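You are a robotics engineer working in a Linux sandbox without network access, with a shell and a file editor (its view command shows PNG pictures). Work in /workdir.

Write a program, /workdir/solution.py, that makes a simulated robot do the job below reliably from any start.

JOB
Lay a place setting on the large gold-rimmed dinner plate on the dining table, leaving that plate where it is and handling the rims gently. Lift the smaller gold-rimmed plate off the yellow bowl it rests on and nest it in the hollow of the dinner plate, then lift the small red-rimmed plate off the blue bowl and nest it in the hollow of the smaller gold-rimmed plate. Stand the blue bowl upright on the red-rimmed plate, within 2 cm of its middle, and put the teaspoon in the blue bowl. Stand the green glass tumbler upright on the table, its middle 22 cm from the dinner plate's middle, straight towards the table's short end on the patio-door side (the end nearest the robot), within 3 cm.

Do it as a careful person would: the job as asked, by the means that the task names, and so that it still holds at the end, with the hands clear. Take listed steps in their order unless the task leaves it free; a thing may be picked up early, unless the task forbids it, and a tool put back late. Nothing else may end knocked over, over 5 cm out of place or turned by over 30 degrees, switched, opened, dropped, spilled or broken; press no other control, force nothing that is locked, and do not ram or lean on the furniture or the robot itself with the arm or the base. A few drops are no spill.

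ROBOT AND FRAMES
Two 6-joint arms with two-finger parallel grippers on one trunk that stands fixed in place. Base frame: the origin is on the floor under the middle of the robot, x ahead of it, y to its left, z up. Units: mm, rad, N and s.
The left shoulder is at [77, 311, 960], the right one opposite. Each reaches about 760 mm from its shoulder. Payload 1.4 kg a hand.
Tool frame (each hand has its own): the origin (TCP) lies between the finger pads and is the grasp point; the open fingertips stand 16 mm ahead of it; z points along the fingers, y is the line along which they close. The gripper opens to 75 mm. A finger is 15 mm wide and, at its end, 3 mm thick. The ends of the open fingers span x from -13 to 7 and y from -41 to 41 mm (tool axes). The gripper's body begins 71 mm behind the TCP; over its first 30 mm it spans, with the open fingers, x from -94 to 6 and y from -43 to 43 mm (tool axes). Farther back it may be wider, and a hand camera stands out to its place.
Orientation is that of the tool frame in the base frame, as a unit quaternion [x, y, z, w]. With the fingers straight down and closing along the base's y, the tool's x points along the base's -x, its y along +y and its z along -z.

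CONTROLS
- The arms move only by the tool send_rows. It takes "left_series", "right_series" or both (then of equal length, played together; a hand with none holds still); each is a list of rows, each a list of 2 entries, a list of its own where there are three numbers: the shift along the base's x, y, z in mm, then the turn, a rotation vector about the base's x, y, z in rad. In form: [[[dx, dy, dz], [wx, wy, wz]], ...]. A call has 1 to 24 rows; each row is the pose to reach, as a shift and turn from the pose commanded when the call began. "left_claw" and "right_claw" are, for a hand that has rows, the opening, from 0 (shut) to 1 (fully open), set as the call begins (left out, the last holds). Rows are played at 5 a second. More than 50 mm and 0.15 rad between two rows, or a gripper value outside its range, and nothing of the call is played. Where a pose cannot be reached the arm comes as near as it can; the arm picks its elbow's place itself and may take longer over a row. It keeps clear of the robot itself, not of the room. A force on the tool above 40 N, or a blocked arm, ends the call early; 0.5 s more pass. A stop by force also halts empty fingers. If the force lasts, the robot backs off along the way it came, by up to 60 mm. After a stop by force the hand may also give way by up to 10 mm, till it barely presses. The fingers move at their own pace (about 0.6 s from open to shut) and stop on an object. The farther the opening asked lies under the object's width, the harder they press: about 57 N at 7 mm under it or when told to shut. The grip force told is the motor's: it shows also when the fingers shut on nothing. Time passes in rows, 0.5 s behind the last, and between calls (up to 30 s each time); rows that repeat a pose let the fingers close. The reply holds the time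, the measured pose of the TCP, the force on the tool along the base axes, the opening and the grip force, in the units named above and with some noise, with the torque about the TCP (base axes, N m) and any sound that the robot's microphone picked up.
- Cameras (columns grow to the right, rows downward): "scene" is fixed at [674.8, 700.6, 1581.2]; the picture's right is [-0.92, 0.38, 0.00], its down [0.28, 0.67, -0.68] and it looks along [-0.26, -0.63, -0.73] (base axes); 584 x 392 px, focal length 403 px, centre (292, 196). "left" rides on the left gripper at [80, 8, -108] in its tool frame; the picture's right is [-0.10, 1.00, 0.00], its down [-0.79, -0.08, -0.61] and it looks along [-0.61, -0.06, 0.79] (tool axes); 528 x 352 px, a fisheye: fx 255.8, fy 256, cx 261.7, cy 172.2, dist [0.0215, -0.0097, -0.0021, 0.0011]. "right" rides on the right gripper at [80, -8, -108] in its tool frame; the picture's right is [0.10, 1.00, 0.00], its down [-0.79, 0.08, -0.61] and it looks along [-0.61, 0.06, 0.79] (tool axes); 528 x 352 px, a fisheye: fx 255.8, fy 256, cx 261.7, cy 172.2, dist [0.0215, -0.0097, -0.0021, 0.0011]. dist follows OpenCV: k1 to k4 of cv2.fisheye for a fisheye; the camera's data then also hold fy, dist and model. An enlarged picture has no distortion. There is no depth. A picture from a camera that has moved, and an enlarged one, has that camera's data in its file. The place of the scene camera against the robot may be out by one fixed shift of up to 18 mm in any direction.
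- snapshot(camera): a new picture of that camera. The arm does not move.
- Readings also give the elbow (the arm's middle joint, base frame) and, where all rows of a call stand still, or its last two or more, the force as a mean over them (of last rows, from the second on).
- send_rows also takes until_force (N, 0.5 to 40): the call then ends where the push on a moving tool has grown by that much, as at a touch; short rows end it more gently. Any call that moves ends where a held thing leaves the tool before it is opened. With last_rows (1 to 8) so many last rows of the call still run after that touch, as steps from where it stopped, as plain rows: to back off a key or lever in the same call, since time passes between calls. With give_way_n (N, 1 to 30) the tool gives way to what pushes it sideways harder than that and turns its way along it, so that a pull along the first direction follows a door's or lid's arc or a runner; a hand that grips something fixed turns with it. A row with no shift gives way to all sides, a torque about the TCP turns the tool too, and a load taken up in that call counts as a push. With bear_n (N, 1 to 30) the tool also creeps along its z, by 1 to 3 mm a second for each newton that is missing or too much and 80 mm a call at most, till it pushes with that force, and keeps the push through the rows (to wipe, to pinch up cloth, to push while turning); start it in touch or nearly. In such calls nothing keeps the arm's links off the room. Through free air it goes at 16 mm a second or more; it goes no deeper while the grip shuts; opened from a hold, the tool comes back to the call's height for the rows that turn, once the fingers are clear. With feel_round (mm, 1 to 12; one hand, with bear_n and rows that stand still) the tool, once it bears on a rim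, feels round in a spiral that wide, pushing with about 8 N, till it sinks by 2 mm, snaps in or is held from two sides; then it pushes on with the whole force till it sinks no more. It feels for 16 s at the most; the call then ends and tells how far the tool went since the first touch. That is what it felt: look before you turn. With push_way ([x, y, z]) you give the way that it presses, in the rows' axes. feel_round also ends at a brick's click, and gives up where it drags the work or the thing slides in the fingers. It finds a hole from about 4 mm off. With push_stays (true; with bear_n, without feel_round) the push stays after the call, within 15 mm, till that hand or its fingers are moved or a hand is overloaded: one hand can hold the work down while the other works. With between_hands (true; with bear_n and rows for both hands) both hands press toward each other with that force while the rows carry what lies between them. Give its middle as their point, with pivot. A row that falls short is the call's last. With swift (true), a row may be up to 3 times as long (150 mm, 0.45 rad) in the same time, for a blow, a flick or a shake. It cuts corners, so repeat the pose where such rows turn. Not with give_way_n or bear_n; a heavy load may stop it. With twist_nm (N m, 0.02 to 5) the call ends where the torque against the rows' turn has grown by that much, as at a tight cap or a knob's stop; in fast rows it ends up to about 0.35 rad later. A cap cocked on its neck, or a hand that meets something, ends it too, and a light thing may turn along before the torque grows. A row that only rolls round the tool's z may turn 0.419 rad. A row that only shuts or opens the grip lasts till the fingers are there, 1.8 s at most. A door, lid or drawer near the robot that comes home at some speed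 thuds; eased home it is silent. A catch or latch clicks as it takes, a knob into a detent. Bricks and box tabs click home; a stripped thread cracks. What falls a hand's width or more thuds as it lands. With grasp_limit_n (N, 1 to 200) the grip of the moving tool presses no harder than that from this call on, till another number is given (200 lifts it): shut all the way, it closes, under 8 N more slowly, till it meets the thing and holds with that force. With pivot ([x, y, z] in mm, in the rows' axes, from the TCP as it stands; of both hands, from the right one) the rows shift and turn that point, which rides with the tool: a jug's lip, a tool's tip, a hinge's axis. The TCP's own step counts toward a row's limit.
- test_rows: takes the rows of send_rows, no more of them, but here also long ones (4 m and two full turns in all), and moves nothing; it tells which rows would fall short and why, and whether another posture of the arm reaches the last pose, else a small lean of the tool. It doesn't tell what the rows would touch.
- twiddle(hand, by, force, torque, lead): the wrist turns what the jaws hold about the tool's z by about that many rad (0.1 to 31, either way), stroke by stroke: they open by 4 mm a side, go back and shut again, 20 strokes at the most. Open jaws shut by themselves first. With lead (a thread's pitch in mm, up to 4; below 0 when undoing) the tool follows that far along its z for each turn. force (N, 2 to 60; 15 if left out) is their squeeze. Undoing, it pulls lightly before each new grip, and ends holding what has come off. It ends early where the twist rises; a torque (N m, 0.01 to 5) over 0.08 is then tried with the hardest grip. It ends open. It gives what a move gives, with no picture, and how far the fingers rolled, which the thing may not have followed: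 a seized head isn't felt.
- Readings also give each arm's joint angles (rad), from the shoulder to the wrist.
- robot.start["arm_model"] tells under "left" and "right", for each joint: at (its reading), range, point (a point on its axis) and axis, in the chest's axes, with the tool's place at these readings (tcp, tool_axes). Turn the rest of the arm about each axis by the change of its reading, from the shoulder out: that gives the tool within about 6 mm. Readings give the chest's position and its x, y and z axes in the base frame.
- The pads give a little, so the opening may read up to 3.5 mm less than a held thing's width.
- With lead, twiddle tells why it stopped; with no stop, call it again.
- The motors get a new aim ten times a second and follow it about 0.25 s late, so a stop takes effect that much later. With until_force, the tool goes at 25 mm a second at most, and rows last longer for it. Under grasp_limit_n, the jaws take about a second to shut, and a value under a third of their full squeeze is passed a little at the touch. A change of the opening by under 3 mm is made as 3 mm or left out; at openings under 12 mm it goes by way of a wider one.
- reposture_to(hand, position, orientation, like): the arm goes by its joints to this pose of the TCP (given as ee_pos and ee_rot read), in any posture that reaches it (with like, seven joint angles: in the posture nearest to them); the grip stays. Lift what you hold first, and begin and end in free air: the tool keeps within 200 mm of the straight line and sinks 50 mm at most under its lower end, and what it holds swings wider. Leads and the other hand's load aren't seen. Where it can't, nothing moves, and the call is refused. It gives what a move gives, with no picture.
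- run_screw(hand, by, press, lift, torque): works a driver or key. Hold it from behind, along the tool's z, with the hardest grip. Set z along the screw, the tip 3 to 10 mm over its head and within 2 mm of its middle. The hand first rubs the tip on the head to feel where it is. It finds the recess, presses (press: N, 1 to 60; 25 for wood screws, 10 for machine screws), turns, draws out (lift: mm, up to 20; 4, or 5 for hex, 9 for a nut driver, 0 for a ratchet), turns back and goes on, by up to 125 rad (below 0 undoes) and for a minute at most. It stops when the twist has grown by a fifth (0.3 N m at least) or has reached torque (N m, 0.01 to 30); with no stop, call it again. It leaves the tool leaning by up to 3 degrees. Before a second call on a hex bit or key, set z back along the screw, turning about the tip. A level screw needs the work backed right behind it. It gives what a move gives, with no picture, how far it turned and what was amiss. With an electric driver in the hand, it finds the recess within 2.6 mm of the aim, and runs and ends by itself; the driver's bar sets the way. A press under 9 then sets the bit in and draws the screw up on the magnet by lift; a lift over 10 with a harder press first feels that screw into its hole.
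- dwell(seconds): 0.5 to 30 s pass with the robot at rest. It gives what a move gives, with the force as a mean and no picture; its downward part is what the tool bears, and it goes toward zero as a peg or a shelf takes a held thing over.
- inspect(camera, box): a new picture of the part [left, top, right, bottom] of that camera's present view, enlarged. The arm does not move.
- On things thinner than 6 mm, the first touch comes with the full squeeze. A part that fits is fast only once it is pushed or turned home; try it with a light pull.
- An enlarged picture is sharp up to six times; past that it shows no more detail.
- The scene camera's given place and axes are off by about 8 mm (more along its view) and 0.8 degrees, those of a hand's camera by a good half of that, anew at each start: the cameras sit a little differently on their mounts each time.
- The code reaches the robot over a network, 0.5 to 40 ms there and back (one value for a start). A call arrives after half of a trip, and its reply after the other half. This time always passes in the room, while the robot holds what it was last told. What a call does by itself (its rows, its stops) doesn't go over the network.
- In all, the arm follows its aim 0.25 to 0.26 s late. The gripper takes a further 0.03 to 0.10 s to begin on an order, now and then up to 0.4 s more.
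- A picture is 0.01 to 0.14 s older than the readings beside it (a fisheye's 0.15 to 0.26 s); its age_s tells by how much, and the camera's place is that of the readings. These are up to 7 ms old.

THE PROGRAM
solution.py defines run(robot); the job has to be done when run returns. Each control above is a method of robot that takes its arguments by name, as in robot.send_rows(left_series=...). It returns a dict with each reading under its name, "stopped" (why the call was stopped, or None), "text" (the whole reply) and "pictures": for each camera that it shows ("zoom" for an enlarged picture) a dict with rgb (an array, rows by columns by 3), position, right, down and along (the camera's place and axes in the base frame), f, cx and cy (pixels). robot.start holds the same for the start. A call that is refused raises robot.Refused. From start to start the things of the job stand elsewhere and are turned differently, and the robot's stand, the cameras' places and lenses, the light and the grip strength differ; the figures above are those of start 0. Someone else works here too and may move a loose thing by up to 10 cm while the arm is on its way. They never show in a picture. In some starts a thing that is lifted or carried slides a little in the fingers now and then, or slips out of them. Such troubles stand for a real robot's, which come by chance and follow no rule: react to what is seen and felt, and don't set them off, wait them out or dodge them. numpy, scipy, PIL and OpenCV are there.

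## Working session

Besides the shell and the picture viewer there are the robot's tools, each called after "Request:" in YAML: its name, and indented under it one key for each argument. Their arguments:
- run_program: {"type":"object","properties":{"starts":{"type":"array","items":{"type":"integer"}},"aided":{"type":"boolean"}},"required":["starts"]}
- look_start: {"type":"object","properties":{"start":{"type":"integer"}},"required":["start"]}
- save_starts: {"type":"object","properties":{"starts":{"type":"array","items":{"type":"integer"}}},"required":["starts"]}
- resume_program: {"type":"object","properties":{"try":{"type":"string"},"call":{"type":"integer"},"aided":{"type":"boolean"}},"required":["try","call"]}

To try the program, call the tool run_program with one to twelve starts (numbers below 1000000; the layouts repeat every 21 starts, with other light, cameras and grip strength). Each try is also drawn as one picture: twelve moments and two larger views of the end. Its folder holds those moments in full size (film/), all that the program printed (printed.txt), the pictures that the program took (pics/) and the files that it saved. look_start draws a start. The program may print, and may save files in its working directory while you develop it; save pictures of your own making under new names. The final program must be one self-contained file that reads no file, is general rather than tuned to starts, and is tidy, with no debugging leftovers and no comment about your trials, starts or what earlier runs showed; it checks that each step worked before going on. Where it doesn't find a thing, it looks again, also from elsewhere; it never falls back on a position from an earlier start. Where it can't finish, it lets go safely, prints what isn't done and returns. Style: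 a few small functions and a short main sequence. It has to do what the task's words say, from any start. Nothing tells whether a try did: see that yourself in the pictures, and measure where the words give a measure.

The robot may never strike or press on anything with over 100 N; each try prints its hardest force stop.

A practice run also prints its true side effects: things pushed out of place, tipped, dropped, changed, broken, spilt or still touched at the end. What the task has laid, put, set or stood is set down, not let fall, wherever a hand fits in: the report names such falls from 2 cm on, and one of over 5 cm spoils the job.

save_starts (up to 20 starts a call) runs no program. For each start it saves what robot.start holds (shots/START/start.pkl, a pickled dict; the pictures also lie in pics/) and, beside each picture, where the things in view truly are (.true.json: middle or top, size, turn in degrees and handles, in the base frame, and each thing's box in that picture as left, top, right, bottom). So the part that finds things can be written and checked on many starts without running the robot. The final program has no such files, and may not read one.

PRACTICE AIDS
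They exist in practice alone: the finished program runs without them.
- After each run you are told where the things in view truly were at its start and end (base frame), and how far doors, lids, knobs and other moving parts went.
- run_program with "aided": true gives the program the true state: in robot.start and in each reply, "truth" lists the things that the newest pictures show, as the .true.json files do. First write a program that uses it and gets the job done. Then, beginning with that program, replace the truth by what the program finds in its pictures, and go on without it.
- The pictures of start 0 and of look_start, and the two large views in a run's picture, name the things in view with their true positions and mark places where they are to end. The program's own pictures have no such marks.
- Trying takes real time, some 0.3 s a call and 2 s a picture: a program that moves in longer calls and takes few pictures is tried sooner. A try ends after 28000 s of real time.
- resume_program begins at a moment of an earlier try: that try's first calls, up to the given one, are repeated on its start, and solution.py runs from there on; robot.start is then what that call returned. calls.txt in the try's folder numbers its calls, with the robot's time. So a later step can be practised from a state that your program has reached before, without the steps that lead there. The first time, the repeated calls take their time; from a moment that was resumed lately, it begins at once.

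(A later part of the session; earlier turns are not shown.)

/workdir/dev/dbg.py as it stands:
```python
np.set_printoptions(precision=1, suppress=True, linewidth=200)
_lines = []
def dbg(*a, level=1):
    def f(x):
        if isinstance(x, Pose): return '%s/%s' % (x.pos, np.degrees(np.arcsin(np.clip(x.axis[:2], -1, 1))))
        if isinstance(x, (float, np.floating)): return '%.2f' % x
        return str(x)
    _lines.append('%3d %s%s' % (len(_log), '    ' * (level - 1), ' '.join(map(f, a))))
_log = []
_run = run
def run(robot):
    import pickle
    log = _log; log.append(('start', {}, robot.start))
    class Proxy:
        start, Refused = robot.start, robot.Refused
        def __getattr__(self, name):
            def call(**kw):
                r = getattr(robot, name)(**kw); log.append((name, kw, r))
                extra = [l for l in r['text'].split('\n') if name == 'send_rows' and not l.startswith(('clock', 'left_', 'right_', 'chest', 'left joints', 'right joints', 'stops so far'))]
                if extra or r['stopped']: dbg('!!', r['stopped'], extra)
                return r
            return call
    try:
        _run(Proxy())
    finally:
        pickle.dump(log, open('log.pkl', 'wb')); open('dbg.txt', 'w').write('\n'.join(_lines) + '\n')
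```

```bash
cd /workdir; ls; ls dev; wc -l solution.py dev/p*.py; cat dev/d.sh; cat dev/build.sh
```

```text
bak
dev
pics
runs
shots
solution.py
start0
a.png
arm.py
b.png
build.sh
d.sh
data.py
dbg.py
drop.py
drops.py
ed.py
hv.pkl
kin.py
lag.py
lag2.py
logwrap.py
ov.py
ov0.png
ov1.png
ov2.png
p0_head.py
p1_geom.py
p2_vision.py
p3_hand.py
p4_table.py
p5_task.py
repick.py
replay.py
res.py
s1.py
s2.py
s3.py
s4.py
s5.py
s6.py
show.py
sinks.py
sol.py
spoon.pkl
spoon_c.pkl
t1.pkl
t1.py
t10.py
t11.py
t12.py
t13.py
t14.py
t15.py
t2.py
t20.py
t21.py
t22.py
t23.py
t3.py
t30.py
t4.py
t5.py
t6.py
t7.pkl
t7.py
t8.py
t9.py
trace.py
va.py
vis.py
x1.py
  1209 solution.py
    70 dev/p0_head.py
    92 dev/p1_geom.py
   294 dev/p2_vision.py
   186 dev/p3_hand.py
   191 dev/p4_table.py
   350 dev/p5_task.py
  2392 total
#!/bin/bash
# d.sh run from to [level]
awk -v a=${2:-0} -v b=${3:-9999} '$1>=a && $1<=b' /workdir/runs/$1/dbg.txt | { case ${4:-1} in 1) grep -v '^....    ';; l) grep -v '^....    [ f]';; 2) grep -v '^....        ';; *) cat;; esac; } | tr -s ' ' | cut -c1-190
#!/bin/bash
cd /workdir; cat dev/p[0-5]*.py > dev/sol.py; echo 'def dbg(*a,**k): pass' >> dev/sol.py
cat dev/p[0-5]*.py dev/dbg.py > solution.py
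```

```bash
cd /workdir; cat dev/p0_head.py dev/p1_geom.py dev/p2_vision.py
```

```text
"""Lays a place setting: two plates, the bowl and the teaspoon on the dinner plate, the tumbler beside it.

Lengths are in mm. A thing's pose is the middle of its foot, with z up through it.
"""
import itertools
from collections import namedtuple
from contextlib import suppress

import cv2
import numpy as np
from scipy.optimize import least_squares
from scipy.spatial.transform import Rotation

UP = np.array([0.0, 0.0, 1.0])
TABLE = 770.0
BEAM_FRONT, BEAM_TOP = 145, 865  # the beam that carries the arms
BARRED = 1000  # the cost of a pose that must not be used

GOLD, RED, BLUE, GREEN = (0.5, 0.5, -1), (1, -0.8, -0.2), (-0.7, -0.3, 1), (-0.7, 1, -0.3)
RIMS = GOLD, RED, BLUE

# ring: radius and height of the circle where the white inside meets the coloured rim.
Thing = namedtuple("Thing", "name radius height colour ring", defaults=(None, None))
DINNER = Thing("dinner plate", 130, 21.2, GOLD, (113.1, 15.9))
DESSERT = Thing("smaller gold-rimmed plate", 100, 16.6, GOLD, (87, 12.5))
SIDE = Thing("red-rimmed plate", 85, 15.3, RED, (73.95, 11.5))
BOWL = Thing("blue bowl", 72, 63.5, BLUE, (69.25, 63))
YELLOW = Thing("yellow bowl", 65, 81, GOLD, (62.5, 80.5))
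SPOON = Thing("teaspoon", 68, 7)
GLASS = Thing("green tumbler", 30, 85)
PLATTER = Thing("pewter dish", 265, 79)
PLATES = DINNER, DESSERT, SIDE
FLOOR, RIM_SLOPE, GLASS_FOOT = 4.3, 18, 25.5
CARRY_PITCH = 10

# The job, in its order: where each thing goes from which base, how wide the fingers open for it and how hard they hold.
Step = namedtuple("Step", "base offset opening squeeze")
STEPS = {DESSERT: Step(DINNER, FLOOR * UP, 20, 55),
         SIDE: Step(DESSERT, FLOOR * UP, 18, 55),
         BOWL: Step(SIDE, FLOOR * UP, 36, 35),
         SPOON: Step(BOWL, FLOOR * UP, 28, 35),
         GLASS: Step(DINNER, np.array([0, -220, 0]), 75, 25)}

# Outlines of the spoon's handle and head; x runs from its middle towards the head.
_ALONG, _ROUND = np.linspace(28, -67.5, 96), np.linspace(-2.9, 2.9, 100)
_HALF_WIDTH = np.interp(_ALONG, [-67.5, -59, -35, 8], [0, 6.3, 5.8, 2.8])
SPOON_PARTS = (np.c_[np.r_[_ALONG, _ALONG[::-1]], np.r_[_HALF_WIDTH, -_HALF_WIDTH[::-1]], np.full(192, 2)],
               np.c_[48 + 19.5 * np.cos(_ROUND), 13 * np.sin(_ROUND), np.full(100, 6.5)])
SPOON_MARGIN = 88 * np.cos(1.08 * _ROUND) + 1j * (28 + 8 * np.cos(_ROUND)) * np.sin(1.08 * _ROUND)

# Outline of one open finger in tool axes, as straight pieces.
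FINGER = np.array([[[6.2, 40.2, 13.9], [6.6, 44.1, -9.1]], [[6.7, 45.3, -14.2], [8.7, 59.1, -53]],
                   [[-48.1, 39.4, -35.6], [-16.7, 37.6, 1.9]], [[5.1, 38.6, 16], [5.5, 39.4, 16]]])
# Cuts through a finger, from its tip back: z, thickness and least x.
FINGER_CUTS = (13, 3.5, -8), (1, 6, -17), (-11, 8, -25), (-23, 12, -37), (-35, 17, -48), (-47, 21, -68), (-58, 25, -88)
TIP = np.array([-1.0, 0.0, 16.0])
FULL_OPENING, GENTLE = 75.0, 20

# For each joint: how far its aim must lead it against friction and, at most, a load; how far its reading may be off.
FRICTION = np.radians([0.2, 0.55, 0.42, 0.33, 0.32, 0.3])
MOST_SAG = np.radians([0.5, 2, 3, 8, 8, 3])
PLAY = np.radians([1, 0.8, 0.8, 3.5, 3.5, 3.5])
STICKING = 10  # how far friction alone can keep the hand behind its aim
FIRST_DOUBT = np.diag([30, 30, 12, *PLAY]) ** 2


class Setback(Exception):
    """A step did not work out; it may be tried again."""


# ---------------------------------------------------------------- geometry

def unit(v):
    v = np.asarray(v, float)
    return v / np.maximum(np.linalg.norm(v, axis=-1, keepdims=True), 1e-12)


def turn(vector):
    return cv2.Rodrigues(np.asarray(vector, float))[0]


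def turn_vector(matrix):
    return cv2.Rodrigues(np.ascontiguousarray(matrix))[0].ravel()


def turn_between(a, b):
    axis = np.cross(a, b)
    return turn(unit(axis) * np.arctan2(np.linalg.norm(axis), np.dot(a, b)))


def tilt_of(axis):
    return np.degrees(np.arccos(np.clip(axis[2], -1, 1)))


def apart(a, b):
    """Distance as seen from above."""
    return np.hypot(a[0] - b[0], a[1] - b[1])


def in_reach(places):
    """Whether places lie on the stretch of table that the arms can work on."""
    return (np.abs(places[..., 0] - 440) < 280) & (np.abs(places[..., 1]) < 500)


def circle(radius, height, count):
    a = np.linspace(0, 2 * np.pi, count, endpoint=False)
    return np.column_stack([radius * np.cos(a), radius * np.sin(a), np.full(count, height)])


def attitude(heading, pitch, roll=0):
    """Tool axes with the fingers along heading, pitch below level; at roll 0 they close sideways (degrees)."""
    heading, pitch, roll = np.radians([heading, pitch, roll])
    return turn(heading * UP) @ turn([0, np.pi / 2 + pitch, 0]) @ turn(roll * UP)


class Pose:
    """A place and a set of axes; a @ b chains two poses, a(points) carries points."""

    def __init__(self, pos=(0, 0, 0), rot=np.eye(3)):
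        self.pos, self.rot = np.array(pos, float), np.array(rot, float)

    def __matmul__(self, other):
        return Pose(self(other.pos), self.rot @ other.rot)

    def __call__(self, points):
        return np.asarray(points) @ self.rot.T + self.pos

    @property
    def axis(self):
        return self.rot[:, 2]

    @property
    def heading(self):
        return unit(self.axis * [1, 1, 0])

    def inverse(self):
        return Pose(-self.pos @ self.rot, self.rot.T)

    def moved(self, shift=(0, 0, 0), vector=(0, 0, 0)):
        return Pose(self.pos + shift, turn(vector) @ self.rot)

    def step_to(self, other):
        return other.pos - self.pos, turn_vector(other.rot @ self.rot.T)

    def distance(self, other):
        """Length of the step to another pose, with a turn counted as 250 mm a radian."""
        return max(np.linalg.norm(self.step_to(other), axis=1) * [1, 250])

    def backed(self, distance):
        return self.moved(-distance * self.axis)

    def turned_about(self, point, vector):
        return Pose(point + turn(vector) @ (self.pos - point), turn(vector) @ self.rot)

    def towards(self, other, part):
        shift, vector = self.step_to(other)
        return self.moved(part * shift, part * vector)


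AREAS = [(Pose([480, 0, TABLE]), 520)] + [(Pose([x, y, TABLE]), 180) for y in (-120, 120, -350, 350) for x in (580, 330)]


# ---------------------------------------------------------------- seeing

# seen: how much of the outline the picture bears out (0 to 1). doubt: covariance of the shift and the lean.
Sighting = namedtuple("Sighting", "pose seen doubt", defaults=(None, 0, None))


class View:
    """A picture with the pose (x right, y down, z ahead) and the lens of its camera."""

    def __init__(self, picture, camera=None):
        self.rgb = picture["rgb"].astype(np.float32)
        axes = Rotation.from_matrix([picture["right"], picture["down"], picture["along"]])
        self.camera = camera or Pose(picture["position"], axes.as_matrix().T)
        self.focal = np.array([picture["f"], picture.get("fy", picture["f"])])
        self.middle = np.array([picture["cx"], picture["cy"]]) - 0.5
        self.angles = np.linspace(0, 1.5, 1500)
        if picture.get("model") == "fisheye":
            self.radii = self.angles * np.polyval([*picture["dist"][::-1], 1], self.angles ** 2)
        else:
            self.radii = np.tan(self.angles)

    def pixels(self, points):
        v = self.camera.inverse()(points)
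        angle = np.arctan2(np.linalg.norm(v[..., :2], axis=-1), v[..., 2])
        return unit(v[..., :2]) * np.interp(angle, self.angles, self.radii)[..., None] * self.focal + self.middle

    def rays(self, pixels):
        v = (pixels - self.middle) / self.focal
        angle = np.interp(np.linalg.norm(v, axis=-1), self.radii, self.angles)[..., None]
        return np.concatenate([unit(v) * np.sin(angle), np.cos(angle)], -1) @ self.camera.rot.T

    def tone(self, colour):
        return self.rgb @ np.float32(colour)

    def tint(self, colour):
        """How much of the colour each pixel has, whatever its brightness."""
        return self.tone(colour) / (self.rgb.max(2) + 20)


def sample(image, pixels):
    flat = pixels.reshape(-1, pixels.shape[-2], 2).astype(np.float32)
    values = cv2.remap(image, flat, None, cv2.INTER_LINEAR, borderMode=cv2.BORDER_CONSTANT, borderValue=[np.nan] * 3)
    return values.reshape(pixels.shape[:-1] + image.shape[2:])


def across(spots):
    """Unit normals of a line of pixels."""
    return unit(np.gradient(spots, axis=-2) @ [[0, 1], [-1, 0]])


def edges(image, spots, normals, reach):
    """Where along each normal the image rises most steeply, and by how much."""
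    steps = np.arange(-reach - 2, reach + 2.1, 0.5)
    line = sample(image, spots[:, None] + steps[:, None] * normals[:, None])
    rise = np.nan_to_num(line[:, 6:] - line[:, :-6] + line[:, 4:-2] - line[:, 2:-4])
    best = rise[:, 1:-1].argmax(1) + 1
    before, peak, after = (rise[np.arange(len(spots)), best + k] for k in (-1, 0, 1))
    offset = steps[best + 3] + 0.25 * np.clip((after - before) / np.maximum(2 * peak - before - after, 1e-6), -1, 1)
    return spots + offset[:, None] * normals, peak * (peak >= before) * (peak >= after)


def fit_outline(outline, x, spread, found, normals, good, slack):
    """The parameters x, of about this spread around 0, that lay outline(x) on the good found edge points."""
    def misfit(x):
        off = ((outline(x) - found) * normals).sum(1)[good] / slack
        return np.r_[np.sign(off) * np.sqrt(np.log1p(off ** 2)), x / spread]
    fit = least_squares(misfit, x, x_scale=spread, max_nfev=15)
    return fit.x, np.sum(np.abs(fit.fun[:-len(x)]) < 1.2) / len(found), np.linalg.inv(fit.jac.T @ fit.jac)


def changed(pose, x):
    """The pose shifted by x[:3] and leant by x[3:]."""
    return pose.moved(x[:3], [x[3], x[4], 0])


def circle_on_rays(rays, radius):
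    """Centre (from the camera) and normal of the most level circle of this radius that the rays touch."""
    frame = turn_between(UP, unit(rays.mean(0)))
    v = rays @ frame
    (x, y), sizes, angle = cv2.fitEllipseDirect(np.float32(1000 * v[:, :2] / np.maximum(v[:, 2:], 0.1)))
    a, b = np.fmax(sizes, 1)
    to_unit = np.diag([2 / a, 2 / b, 1]) @ turn(-np.radians(angle) * UP) @ [[1000, 0, -x], [0, 1000, -y], [0, 0, 1]]
    (l3, l2, l1), e = np.linalg.eigh(np.nan_to_num(to_unit.T @ np.diag([1, 1, -1]) @ to_unit))
    ahead = frame @ e[:, 0] * np.sign(e[2, 0]) * np.sqrt((l2 - l3) / (l1 - l3 + 1e-9))
    aside = frame @ e[:, 2] * np.sqrt((l1 - l2) / (l1 - l3 + 1e-9))
    aside *= -np.sign(aside[2])
    return radius / np.sqrt(max(-l1 * l3, 1e-9)) * (l3 * aside + l1 * ahead), -(aside + ahead)


def circle_guesses(view, tint, radius, height):
    """Poses of a round thing whose circle at this height runs along some edge of the picture."""
    smooth = np.clip(128 + 200 * cv2.GaussianBlur(tint, (0, 0), 1), 0, 255).astype(np.uint8)
    for chain in cv2.findContours(cv2.Canny(smooth, 20, 45, L2gradient=True), cv2.RETR_LIST, cv2.CHAIN_APPROX_NONE)[0]:
        rays, length = view.rays(chain[:, 0]), len(chain)
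        while length > 70:
            for first in range(0, len(rays) - length + 1, length // 2):
                centre, normal = circle_on_rays(rays[first:first + length], radius)
                if normal[2] > 0.6:
                    yield Pose(view.camera.pos + centre - height * normal, turn_between(UP, normal))
            length //= 2


def find_dish(view, dish, plausible, guess=None):
    """Finds a plate or bowl by the edge between its white inside and its coloured rim."""
    tint, tone = view.tint(dish.colour), view.tone(dish.colour)
    ring, rim = circle(*dish.ring, 120), circle(max(dish.ring[0] + 2, 0.97 * dish.radius), dish.height, 120)

    def support(pose):
        spots = view.pixels(pose(ring[::3]))
        return np.clip(edges(tint, spots, across(spots), 2)[1], 0, 0.3).mean()

    def refine(pose):
        def outline(x):
            return view.pixels(changed(pose, x)(ring))
        x = np.zeros(5)
        for reach in (8, 4, 2, 2):
            spots = outline(x)
            normals = across(spots)
            found, peak = edges(tint, spots, normals, reach)
            rim_shows = ((view.pixels(changed(pose, x)(rim)) - spots) * normals).sum(1) > (1.2 if dish in PLATES else 0.3)
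            ratio = sample(view.rgb, found + normals) / (sample(view.rgb, found - 2 * normals) + 1)
            coloured = (ratio.mean(1) < 1.05) & ((ratio @ unit(RIMS).T).argmax(1) == RIMS.index(dish.colour))
            good = rim_shows & coloured & (peak > max(0.25 if dish in PLATES else 0.08, 0.3 * np.percentile(peak, 85)))
            found = edges(tone, found, normals, 1)[0] - 0.15 * normals
            x, seen, doubt = fit_outline(outline, x, np.array([100, 100, 100, 1, 1]), found, normals, good, reach / 4)
        return Sighting(changed(pose, x), seen, doubt)

    guesses = sorted(filter(plausible, circle_guesses(view, tint, *dish.ring)), key=support)[-5:]
    fits = map(refine, guesses + ([guess] if guess else []))
    return max((fit for fit in fits if plausible(fit.pose)), key=lambda fit: fit.seen, default=Sighting())


def bearing(view, pose, seen, height):
    """A sighting that tells only in which direction from the camera a thing's middle lies."""
    ray = np.r_[unit(pose(height * UP) - view.camera.pos), 0, 0]
    return Sighting(pose, seen, 30 ** 2 * np.outer(ray, ray) + np.diag([0.1, 0.1, 0.1, 1, 1]))


def silhouette(view, pose, corners, count):
    """Points of a convex body, in its own axes, that are evenly spread along its silhouette."""
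    spots = view.pixels(pose(corners))
    hull = cv2.convexHull(np.float32(spots), returnPoints=False).ravel()
    hull = np.r_[hull, hull[0]]
    run = np.r_[0, np.cumsum(np.linalg.norm(np.diff(spots[hull], axis=0), axis=1))]
    return np.column_stack([np.interp(np.linspace(0, run[-1], count), run, c) for c in corners[hull].T])


def find_glass(view, around, reach):
    """Pose of the tumbler near a pose, from its green silhouette, and the part of that silhouette seen."""
    places = around(np.mgrid[-reach:reach + 1:7, -reach:reach + 1:7, 0:1].reshape(3, -1).T)
    aside = unit(np.cross(places - view.camera.pos, around.axis))
    ahead = np.cross(around.axis, aside)
    tint = cv2.GaussianBlur(view.tint(GREEN), (0, 0), 0.7)
    green = np.clip((tint - np.median(tint) - 0.02) / 0.1, 0, 1)

    def greenness(offsets):
        points = np.stack([places + a * aside + b * ahead + c * around.axis for a, b, c in offsets], 1)
        return np.nan_to_num(sample(green, view.pixels(points))).mean(1)

    inside = greenness(itertools.product((-18, 0, 18), (-10, 10), (15, 45, 80)))
    outside = greenness([*itertools.product((-40, 40), [0], (15, 45, 80)), (0, 45, 90), (0, -40, 0)])
    start, x = Pose(places[((inside - outside) * in_reach(places)).argmax()], around.rot), np.zeros(5)
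    corners = np.vstack([circle(GLASS_FOOT, 3, 40), circle(GLASS.radius, GLASS.height, 40)])
    scale = view.focal[0] / np.linalg.norm(start.pos - view.camera.pos)

    def outline(x):
        return view.pixels(changed(start, x)(points))

    for slack in (8, 5, 3, 3):
        points = silhouette(view, changed(start, x), corners, 80)
        normals = across(outline(x))
        found, peak = edges(green, outline(x), normals, np.clip(round(slack * scale), 2, 30))
        x, seen, _ = fit_outline(outline, x, np.array([50, 50, 2, 0.001, 0.001]), found, normals, peak > 0.25,
                                 max(0.8, slack * scale / 3))
    return bearing(view, changed(start, x), seen, GLASS.height / 2)


def edge_field(view, plane, reach, step):
    """Edge directions (doubled angles, as complex numbers of length up to 1) on a square of a plane."""
    ticks = np.arange(-reach, reach + step, step)
    places = plane(np.dstack([*np.meshgrid(ticks, ticks), np.zeros((len(ticks),) * 2)]))
    spots = view.pixels(places)
    light = np.log(cv2.GaussianBlur(view.rgb, (0, 0), 0.7) + 10)
    field = 0
    for mix in ((0.33, 0.33, 0.33), (-1, -1, 2)):
        down, right = np.gradient(cv2.GaussianBlur(sample(light @ np.float32(mix), spots), (0, 0), 0.7), step)
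        field = field + np.nan_to_num(right + 1j * down) ** 2
    return ticks, in_reach(places) * field / (np.abs(field) + 0.012 ** 2)


def mean_along(field, line, weights):
    """For every cell of a field, the weighted mean along a line (cells as complex numbers) laid around it."""
    half = int(np.abs(line).max()) + 1
    kernel = np.zeros((2 * half + 1,) * 2, np.float32)
    np.add.at(kernel, tuple(np.rint([line.imag, line.real]).astype(int) + half), weights / len(line))
    return cv2.filter2D(np.float32(field), -1, kernel, borderType=cv2.BORDER_CONSTANT)


def match_spoon(view, plane, reach, step, headings, wary):
    """The pose in a plane at which the edges run best along the spoon's outline, and how well (up to 1).

    With wary, sharp edges around the outline count against it.
    """
    ticks, field = edge_field(view, plane, reach + 75, step)
    eye = unit(plane.inverse()(view.camera.pos))
    best = -1, None
    for heading in np.radians(headings):
        score = np.exp(-4 * wary * mean_along(np.abs(field) ** 4, SPOON_MARGIN * np.exp(1j * heading) / step, 1))
        for part in SPOON_PARTS:
            line = (part @ turn(heading * UP).T - part[:, 2:] * eye / max(eye[2], 0.5)) @ [1, 1j, 0] / step
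            facing = -np.exp(2j * np.angle(np.gradient(line)))
            score *= np.maximum(mean_along(field.real, line, facing.real) + mean_along(field.imag, line, facing.imag), 0)
        _, top, _, (column, row) = cv2.minMaxLoc(score)
        if top > best[0]:
            best = top, plane @ Pose([ticks[column], ticks[row], 0], turn(heading * UP))
    return best[1], np.sqrt(best[0])


def find_spoon(view, around, reach):
    """Pose of the spoon (x towards its head) in the plane of a pose near it, and how well it matches."""
    rough, rough_match = match_spoon(view, around, reach, 1.6, range(0, 360, 4), True)
    fine, fine_match = match_spoon(view, rough, 5, 0.6, range(-5, 6), False)
    return bearing(view, fine, (rough_match + fine_match) / 2, 0)


def find_platter(views):
    """Pose of the big dark dish, from the step in brightness along its rim."""
    places = np.mgrid[300:760:10, 500:950:10, TABLE:TABLE + 1].reshape(3, -1).T
    score = 0
    for view in views:
        inside, outside = (sample(view.rgb.mean(2), view.pixels(places[:, None] + circle(radius, PLATTER.height, 60)))
                           for radius in (PLATTER.radius - 15, PLATTER.radius + 15))
        score += np.nansum(np.clip(outside - inside, -30, 80), axis=1)
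    return Pose(places[score.argmax()])


def bowl_mouth(view, bowl):
    """What shows through the bowl's mouth: log brightness on a grid of millimetres, 0 at the median and outside."""
    mouth = np.mgrid[-64:65, -64:65, BOWL.height:BOWL.height + 1].T[0]
    light = np.log(sample(cv2.GaussianBlur(view.rgb.mean(2), (0, 0), 1), view.pixels(bowl(mouth))) + 10)
    return np.nan_to_num(light - np.nanmedian(light)) * (np.hypot(mouth[..., 0], mouth[..., 1]) < 64)


def changed_area(before, after):
    """How many cells have become clearly brighter or darker than they and their neighbours were."""
    after = after - np.median(after - before)
    return np.sum((after > cv2.dilate(before, None) + 0.1) | (after < cv2.erode(before, None) - 0.1))


def find(view, thing, around, reach, doubt, wary=1):
    """The sighting of a thing within reach of a pose, or None. doubt: how far the view's heights may be out."""
    def plausible(pose):
        highest = max(around.pos[2] + 20, TABLE + 90) if thing in STEPS else TABLE
        return apart(pose.pos, around.pos) < reach and TABLE - doubt < pose.pos[2] < highest + doubt

    if thing is SPOON:
        found, enough = find_spoon(view, around, min(reach, 360)), 0.6
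    elif thing is GLASS:
        found, enough = find_glass(view, around, reach), 0.45
    else:
        found, enough = find_dish(view, thing, plausible, around), 0.55
    dbg('find', thing.name, found.pose, found.seen, level=2)
    return found if found.seen >= wary * enough else None


def find_mount(view, grey):
    """The hand camera's true pose in tool axes, from the outline of the open fingers."""
    points = np.linspace(FINGER[:, 0], FINGER[:, 1], 8, axis=1)
    points = np.concatenate([points[:, ::-1], points * [1, -1, 1]])

    def mount(x):
        return view.camera @ Pose(x[:3], turn(x[3:]))

    def pieces(x):
        return view.pixels((view.camera @ mount(x).inverse())(points))

    def outline(x):
        return pieces(x).reshape(-1, 2)

    def best_shift(depth):
        spots = outline(np.r_[0, 0, depth, 0, 0, 0]) + shifts[:, None]
        contrast = np.nan_to_num(sample(grey, spots + 2 * normals) - sample(grey, spots - 2 * normals))
        score = np.clip(contrast, -20, 40).mean(1)
        return score.max(), np.r_[-0.5 * shifts[score.argmax()], depth, 0, 0, 0]

    shifts = np.mgrid[-24:25, -24:25].reshape(2, -1).T
    normals = across(pieces(np.zeros(6))).reshape(-1, 2)
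    x = max(map(best_shift, range(-36, 37, 3)), key=lambda b: b[0])[1]
    for reach in (4, 3, 2, 2):
        found, peak = edges(grey, outline(x), normals, reach)
        x, seen, _ = fit_outline(outline, x, np.array([6, 6, 20, 0.003, 0.003, 0.01]), found, normals, peak > 25, reach / 4)
    return mount(x), seen
```

```bash
cd /workdir; cat dev/p3_hand.py dev/p4_table.py
```

```text
# ---------------------------------------------------------------- moving

class Chain:
    """Kinematics of one arm: a swivel, three joints that bend in its plane, a sideways joint and a roll."""

    def __init__(self, start, side):
        model = {key: np.array(value, float) for key, value in start["arm_model"][side].items()}
        base, shoulder, _, elbow, wrist, sideways, rolling = model["point"] + start["chest position"]
        tool = Pose(model["tcp"] + start["chest position"], model["tool_axes"].T)
        knuckle = rolling + tool.axis * ((sideways - rolling) @ tool.axis)
        self.base, self.shoulder = np.r_[base[:2], shoulder[2]], apart(base, shoulder)
        self.knuckle = tool.inverse()(knuckle)
        self.links = np.linalg.norm([elbow - shoulder, wrist - elbow, knuckle - wrist], axis=1)
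        self.limits = model["range"][[0, 1, 3, 4, 5, 6]].T
        self.limits[:, 2] += np.arccos(unit(elbow - shoulder) @ unit(wrist - elbow)) - model["at"][3]
        self.limits[:, 4] -= np.pi / 2

    def forward(self, joints):
        """The tool's pose, and points along the forearm and the wrist."""
        swivel, leans = turn(joints[0] * UP), np.cumsum(joints[1:4])
        links = self.links[:, None] * np.column_stack([np.sin(leans), np.zeros(3), np.cos(leans)])
        elbow, wrist, knuckle = self.base + (np.cumsum(links, axis=0) + [self.shoulder, 0, 0]) @ swivel.T
        bent = swivel @ turn([0, leans[2], 0])
        rot = bent @ turn([joints[4], 0, 0]) @ turn(joints[5] * UP)
        return Pose(knuckle - rot @ self.knuckle, rot), np.vstack([np.linspace(elbow, wrist, 5), knuckle - 68 * bent[:, 0]])

    def inverse(self, pose):
        """The joint angles for a pose, whether within their limits or not."""
        x, y, z = pose(self.knuckle) - self.base
        swivel = np.arctan2(y, x)
        rot = turn(-swivel * UP) @ pose.rot
        lean = np.arctan2(rot[0, 2], rot[2, 2]) % (2 * np.pi)
        upper, fore, last = self.links
        out, up = np.hypot(x, y) - self.shoulder - last * np.sin(lean), z - last * np.cos(lean)
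        elbow = np.arccos(np.clip((out ** 2 + up ** 2 - upper ** 2 - fore ** 2) / (2 * upper * fore), -1, 1))
        shoulder = np.arctan2(out, up) - np.arctan2(fore * np.sin(elbow), upper + fore * np.cos(elbow))
        return np.array([swivel, shoulder, elbow, lean - shoulder - elbow,
                         -np.arcsin(np.clip(rot[1, 2], -1, 1)), np.arctan2(rot[1, 0], rot[1, 1])])

    def slack(self, joints):
        """Degrees left till a joint is at its end or the arm is stretched."""
        return np.degrees(min(*(joints - self.limits[0]), *(self.limits[1] - joints), joints[2] - 0.2))


class Hand:
    """One arm. Its pose is the reading plus the errors that its pictures of known things reveal."""

    def __init__(self, robot, side):
        self.robot, self.side, self.outward = robot, side, 1 if side == "left" else -1
        self.chain = Chain(robot.start, side)
        self.errors = np.zeros(9)  # a shift, then an angle for each joint
        self.doubt = FIRST_DOUBT.copy()
        self.strain, self.sag = np.zeros((2, 6))  # how far the aim leads each joint, against friction and a load
        self.read(robot.start)
        self.aim, self.sighted_at, self.shut, self.parked = self.reading, self.joints, False, False
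        self.mount = self.reading.inverse() @ View(robot.start["pictures"][side]).camera

    def read(self, reply):
        self.reading = Pose(reply[f"{self.side}_ee_pos"], Rotation.from_quat(reply[f"{self.side}_ee_rot"]).as_matrix())
        self.joints = self.chain.inverse(self.reading)
        self.width = reply[f"{self.side}_gripper_width"]
        self.force = np.array(reply[f"{self.side}_wrist_force"])  # DBG

    @property
    def pose(self):
        return self.pose_with(self.errors)

    @property
    def holding(self):
        return self.shut and self.width > 0.8

    def pose_with(self, errors):
        return self.chain.forward(self.joints + errors[3:])[0].moved(errors[:3])

    def joints_for(self, pose):
        return self.chain.inverse(pose.moved(-self.errors[:3])) - self.errors[3:]

    def look(self):
        return View(self.robot.snapshot(camera=self.side)["pictures"][self.side], self.pose @ self.mount)

    def learn(self, sighting, true):
        """Updates the errors, as a Kalman filter, from where the hand's camera saw a thing; False if far from true."""
        def miss_with(errors):
            seen = self.pose_with(errors) @ self.pose.inverse() @ sighting.pose
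            return np.r_[true.pos - seen.pos, np.cross(seen.axis, true.axis)[:2]]

        self.doubt += min(1, np.abs(self.joints - self.sighted_at).sum()) * np.diag([1, 1, 1] + [0.007] * 6) ** 2
        self.sighted_at, miss = self.joints, miss_with(self.errors)
        effect = np.array([miss - miss_with(self.errors + step) for step in 1e-4 * np.eye(9)]).T / 1e-4
        noise = 3 * sighting.doubt / sighting.seen ** 4 + np.diag([0.7, 0.7, 0.7, 0.005, 0.005]) ** 2
        weight = np.linalg.inv(effect @ self.doubt @ effect.T + noise)
        dbg('learn', self.side, 'miss', miss[:3], np.degrees(miss[3:]), 'seen', sighting.seen, 'sd', np.sqrt(np.diag(noise))[:3], 'chi', miss @ weight @ miss, level=2)
        if miss @ weight @ miss > 25:
            self.doubt += FIRST_DOUBT / 8
            return False
        gain = self.doubt @ effect.T @ weight
        self.errors += gain @ miss
        self.doubt -= gain @ effect @ self.doubt
        dbg('errors', self.errors[:3], np.degrees(self.errors[3:]), level=3)
        return True

    def balls(self, joints, opening):
        """Balls (x, y, z, radius) that cover the fingers, and others that cover the rest of hand and forearm."""
        fingers = [(x, side * (opening / 2 + thick - 3), z, 3) for side in (-1, 1)
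                   for z, thick, back in FINGER_CUTS for x in (4, back / 2, back)]
        body = [(x, y, -77, 10) for x in (-86, -44, -2) for y in (-38, 0, 38)]
        body += [(-44, 0, z, 31) for z in (-105, -140, -175)] + [(-85, 0, -100, 18), (20, 0, -112, 8), (50, 0, -114, 8)]
        body += [(87, 8 * self.outward, -117, 22)]
        tool, arm = self.chain.forward(joints + self.errors[3:])
        tool = tool.moved(self.errors[:3])
        fingers, body = (np.c_[tool(part[:, :3]), part[:, 3]] for part in (np.array(fingers), np.array(body)))
        return fingers, np.vstack([body, np.c_[arm + self.errors[:3], np.full(len(arm), 45)]])

    def follow(self, path, opening=None, **options):
        """Plays a path of joint angles, one row each, leaning into each joint's friction."""
        if opening is not None:
            options[f"{self.side}_claw"], self.shut = opening / FULL_OPENING, opening == 0
        aims, self.parked = [self.aim], False
        for last, joints in zip([self.joints, *path], path):
            self.strain = np.clip(self.strain + 3 * (joints - last), -FRICTION, FRICTION)
            aim = self.chain.forward(np.clip(joints + self.strain + self.sag, *self.chain.limits))[0]
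            aims += [aims[-1].towards(aim, part) for part in np.linspace(0, 1, 2 + int(aims[-1].distance(aim) / 36))[1:]]
        for batch in np.array_split(aims[1:], (len(aims) + 22) // 24):
            options[f"{self.side}_series"] = np.array([self.aim.step_to(aim) for aim in batch]).tolist()
            reply = self.robot.send_rows(**options)
            self.read(reply)
            self.aim = batch[-1]
            if reply["stopped"]:
                self.sag *= self.holding
                self.aim = self.chain.forward(self.joints + self.sag)[0]
                raise Setback(reply["stopped"])

    def swing(self, joints, **options):
        """Moves the empty hand by its joints, which keeps every pose on the way within reach."""
        rows = np.abs(joints - self.joints) @ [14, 14, 10, 7, 7, 7]
        self.follow([self.joints + part * (joints - self.joints) for part in eased(rows)], **options)
        settled = self.chain.forward(self.joints + self.strain)[0]
        if self.aim.distance(settled) > 10:
            dbg('ANCHOR', self.aim.step_to(settled))
            self.aim = settled

    def swivel(self, degrees):
        self.swing(np.r_[np.radians(degrees) * self.outward, self.joints[1:]])

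    def glide(self, goal, pace=20, **options):
        """Moves straight towards a pose, at about pace mm a row."""
        start = self.pose
        self.follow([self.joints_for(start.towards(goal, part)) for part in eased(start.distance(goal) / pace)], **options)
        dbg('go', self.pose.step_to(goal)[0], np.degrees(self.pose.step_to(goal)[1]), self.force, self.width, level=3)

    def go(self, goal, within=3, **options):
        """Glides to a pose, then makes up for what the soft joints leave over."""
        for _ in range(4):
            self.glide(goal, **options)
            shift, vector = self.pose.step_to(goal)
            miss = np.hypot(np.linalg.norm(shift), 80 * np.linalg.norm(vector))
            if miss > min(within, 3):
                self.sag = np.clip(self.sag + 0.8 * (self.joints_for(goal) - self.joints), -MOST_SAG, MOST_SAG)
            if miss < within:
                return

    def land(self, goal):
        """Brings a load down on something at a known height, which takes over half of its weight."""
        self.go(goal.moved(4 * UP), within=2.5, pace=4)
        self.sag /= 2
        self.glide(goal.moved(-UP), pace=2)

    def sink(self, most):
        """Goes down in small steps, at most so far, till something holds the hand up."""
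        start = self.pose
        for depth in range(5, int(most) + 1, 5):
            self.glide(start.moved(-depth * UP))
            if self.pose.pos[2] - (start.pos[2] - depth) > STICKING:
                return

    def grip(self, opening, **options):
        self.sag = np.zeros(6)
        self.follow([self.joints] * 4, opening, **options)


def eased(rows):
    """The parts of a way at which about so many rows end, setting off and arriving softly."""
    time = np.linspace(0, 1, 3 + int(rows))[1:]
    return time - 0.06 * np.sin(2 * np.pi * time)


# ---------------------------------------------------------------- the table and what is on it

class Table:
    """Keeps track of the things, in the frame of the levelled scene camera, and moves the hands between them."""

    def __init__(self, robot):
        self.robot = robot
        self.hands = Hand(robot, "left"), Hand(robot, "right")
        self.scene = View(robot.start["pictures"]["scene"])
        self.where, self.doubt, self.empty_bowl = {}, 45, None

    def view(self, place, reach):
        """A picture of the scene camera, enlarged around a place."""
        spots = self.scene.pixels(place + np.vstack([circle(reach, height, 16) for height in (-10, 90)]))
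        size = np.array(self.scene.rgb.shape[1::-1])
        low = np.clip(spots.min(0), 0, size - 40)
        box = [int(v) for v in (*low, *np.clip(spots.max(0), low + 40, size))]
        return View(self.robot.inspect(camera="scene", box=box)["pictures"]["zoom"], self.scene.camera)

    def spot(self, thing, around, reach):
        """Looks for a thing within reach of a pose; notes and gives its pose if a close look bears it out."""
        close = reach < 50
        found = find(self.view(around.pos, thing.radius + reach), thing, around, reach, self.doubt, 1 if close else 0.6)
        if not (found and close):
            return found and self.spot(thing, found.pose, 25)
        half_hidden = found.seen < 0.8 and around is self.where.get(thing)
        if not half_hidden or np.linalg.norm(found.pose.pos - around.pos) > 16:
            self.where[thing] = found.pose
        return self.where[thing]

    def nearby(self, thing):
        """Looks for a thing where it was, then around there."""
        last = self.where.get(thing)
        return last and (self.spot(thing, last, 25) or self.spot(thing, last, 130))

    def glance(self, thing):
        """Looks for a thing with the scene camera, if need be all over the table."""
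        return self.nearby(thing) or any(self.spot(thing, *area) for area in AREAS)

    def locate(self, thing):
        """Finds a thing, if need be with the arms out of the way or with their own cameras."""
        if self.glance(thing) or (self.park(*self.hands) and self.glance(thing)):
            return self.where[thing]
        for hand in self.hands:
            found = any(self.search(hand, thing, lookout) for lookout in lookouts(hand))
            self.park(hand)
            if found:
                return self.where[thing]
        raise Setback(f"the {thing.name} is nowhere to be seen")

    def search(self, hand, thing, lookout):
        """Looks for a thing with a hand's camera; notes and gives its pose if a close look bears it out."""
        self.travel(hand, lookout)
        far = find(hand.look(), thing, Pose([*lookout.pos[:2] + [80, 0], TABLE]), 300, 25, 0.75)
        closer = far and Pose(far.pose.pos + [-thing.radius / 2, 0, 140 + thing.height], attitude(0, 88))
        if far and self.risk(hand, closer, FULL_OPENING, []) < 30:
            self.travel(hand, closer)
            close = find(hand.look(), thing, far.pose, 30, 25, 0.75)
            if close and far.seen + close.seen > 1.14:
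                self.where[thing] = close.pose
                return close.pose

    def look_over(self):
        """Brings up to date where the things are that an arm could knock over."""
        self.glance(GLASS)
        for plate, bowl in ((DESSERT, YELLOW), (SIDE, BOWL)):
            if self.raised(plate):
                self.glance(plate)
            if self.raised(plate):
                self.where[bowl] = Pose([*self.where[plate].pos[:2], TABLE])
            else:
                self.glance(bowl)

    def look_into_bowl(self):
        bowl = self.locate(BOWL)
        return bowl_mouth(self.view(bowl.pos, 100), bowl)

    def raised(self, plate):
        return plate in self.where and self.where[plate].pos[2] > TABLE + 45

    def sight(self, hand, thing, view=None, least=0.5):
        """Corrects the hand's pose by a thing of known place; tells whether its camera saw the thing there."""
        view, true = view or hand.look(), self.where[thing]
        view.camera = hand.pose @ hand.mount
        reach = 15 + 0.2 * np.linalg.norm(true.pos - view.camera.pos)
        found = find(view, thing, true, reach, reach)
        return bool(found) and found.seen > least and hand.learn(found, true)

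    def survey(self):
        """Levels the scene camera on the dinner plate, finds the things, and sets up the hands' cameras."""
        for hand in self.hands:
            hand.glide(hand.pose.moved([-20, 0, 80]))
            self.park(hand)
        dinner = self.locate(DINNER)
        level = Pose([*dinner.pos[:2], TABLE], turn_between(dinner.axis, UP)) @ Pose(-dinner.pos)
        self.scene.camera, self.doubt = level @ self.scene.camera, 15
        self.where = {DINNER: level @ dinner,
                      PLATTER: find_platter([self.view(dinner.pos, 700), View(self.robot.start["pictures"]["left"])])}
        dbg('platter', self.where[PLATTER])
        for plate in (DESSERT, SIDE):
            self.glance(plate)
        for hand, plate in zip(self.hands, (DESSERT, SIDE)):
            self.set_up(hand, (plate, DINNER))
            self.park(hand)
        self.locate(GLASS)

    def set_up(self, hand, plates):
        """Finds how the hand's camera sits and how the arm errs, from several pictures of fingers and plates."""
        given, greys, sighted = hand.mount, [], 0
        for lookout in lookouts(hand):
            self.travel(hand, lookout)
            view = hand.look()
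            greys.append(view.rgb.mean(2))
            view.camera = given
            mount, seen = find_mount(view, np.mean(greys, axis=0))
            dbg('mount', hand.side, (given.inverse() @ mount).pos, seen)
            if seen > 0.7:
                hand.mount = mount
                sighted += sum(self.sight(hand, plate, view, 0.72) for plate in plates if self.glance(plate))
            if seen > 0.85 and min(sighted, len(greys)) > 1:
                return

    def gaps(self, balls, spare=()):
        """How far the balls stay from each thing, leaving out the spare ones."""
        gaps = []
        for thing, pose in self.where.items():
            if thing not in spare and thing is not SPOON:
                out = np.linalg.norm(balls[:, :2] - pose.pos[:2], axis=1) - thing.radius
                over = balls[:, 2] - pose.pos[2] - thing.height - thing.radius * np.hypot(*pose.axis[:2])
                if thing is BOWL and SPOON in spare:
                    out = np.abs(out - 17) - 20  # hollow, with its wall thickened outwards
                outside = np.hypot(np.maximum(out, 0), np.maximum(over, 0)) + np.minimum(np.maximum(out, over), 0)
                gaps.append(np.min(outside - balls[:, 3]))
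        return gaps

    def risk(self, hand, pose, opening, near):
        """The cost of a pose of the hand: 0 with room all round, BARRED and more if out of reach or in collision.

        The fingers may come close to the near things; the first of these is the one to be held.
        """
        joints = hand.joints_for(pose)
        slack = hand.chain.slack(joints)
        if slack < 0:
            return BARRED - slack
        fingers, body = hand.balls(joints, opening)
        beam = np.maximum(body[:, 0] - hand.errors[0] - BEAM_FRONT, body[:, 2] - BEAM_TOP) - body[:, 3]
        cloth = body[:, 2] - body[:, 3] - TABLE
        other_arm = hand.outward * body[:, 1] - body[:, 3] + 260
        limits = [beam.min(), 3 * cloth.min(), other_arm.min(), 2 * slack]
        return crowding(self.gaps(fingers, near) + self.gaps(body, near[:1]) + limits)

    def travel(self, hand, goal):
        """Takes the open hand to about a pose, rising over what is in the way."""
        def route(height):
            poses = [Pose([*p.pos[:2], height], p.rot) for p in (hand.pose, goal) if p.pos[2] < height - 15] + [goal]
            return [np.clip(hand.joints_for(p), *(hand.chain.limits + [[0.03], [-0.03]])) for p in poses]

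        def crowded(stops):
            way = np.vstack([np.linspace(a, b, 12)[1:] for a, b in zip([hand.joints] + stops, stops)])
            balls = np.vstack([part for joints in way for part in hand.balls(joints, FULL_OPENING)])
            return crowding(self.gaps(balls) + [np.min(balls[:, 2] - balls[:, 3]) - TABLE])

        if hand.outward * hand.joints[0] > np.pi / 2:
            hand.swivel(15)
        routes = [route(TABLE + height) for height in (0, 140, 190, 240, 290)]
        hand.sag = np.zeros(6)
        for stop in min(enumerate(routes), key=lambda r: 2 * r[0] + crowded(r[1]))[1]:
            hand.swing(stop, opening=FULL_OPENING)

    def park(self, *hands):
        """Takes hands out of the way, and out of the scene camera's view; tells whether any had to move."""
        away = [hand for hand in hands if not hand.parked]
        for hand in away:
            self.travel(hand, Pose([230, 350 * hand.outward, TABLE + 230], attitude(15 * hand.outward, 85)))
            if self.scene.camera.pos[0] < 620:
                hand.swivel(110)
            hand.parked = True
        return bool(away)


def crowding(gaps):
    gaps = np.array(gaps)
    return np.sum(np.maximum(30 - gaps, 0) ** 2 / 15 + BARRED * (gaps < 0))


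def lookouts(hand):
    """Poses from which a hand's camera overlooks its side of the table."""
    return [Pose([x, y * hand.outward, TABLE + z], attitude(heading * hand.outward, pitch)) for x, y, z, heading, pitch in
            ((330, 230, 230, -25, 88), (380, 130, 210, -25, 72), (260, 130, 220, -20, 95), (300, 330, 230, 0, 92))]
```

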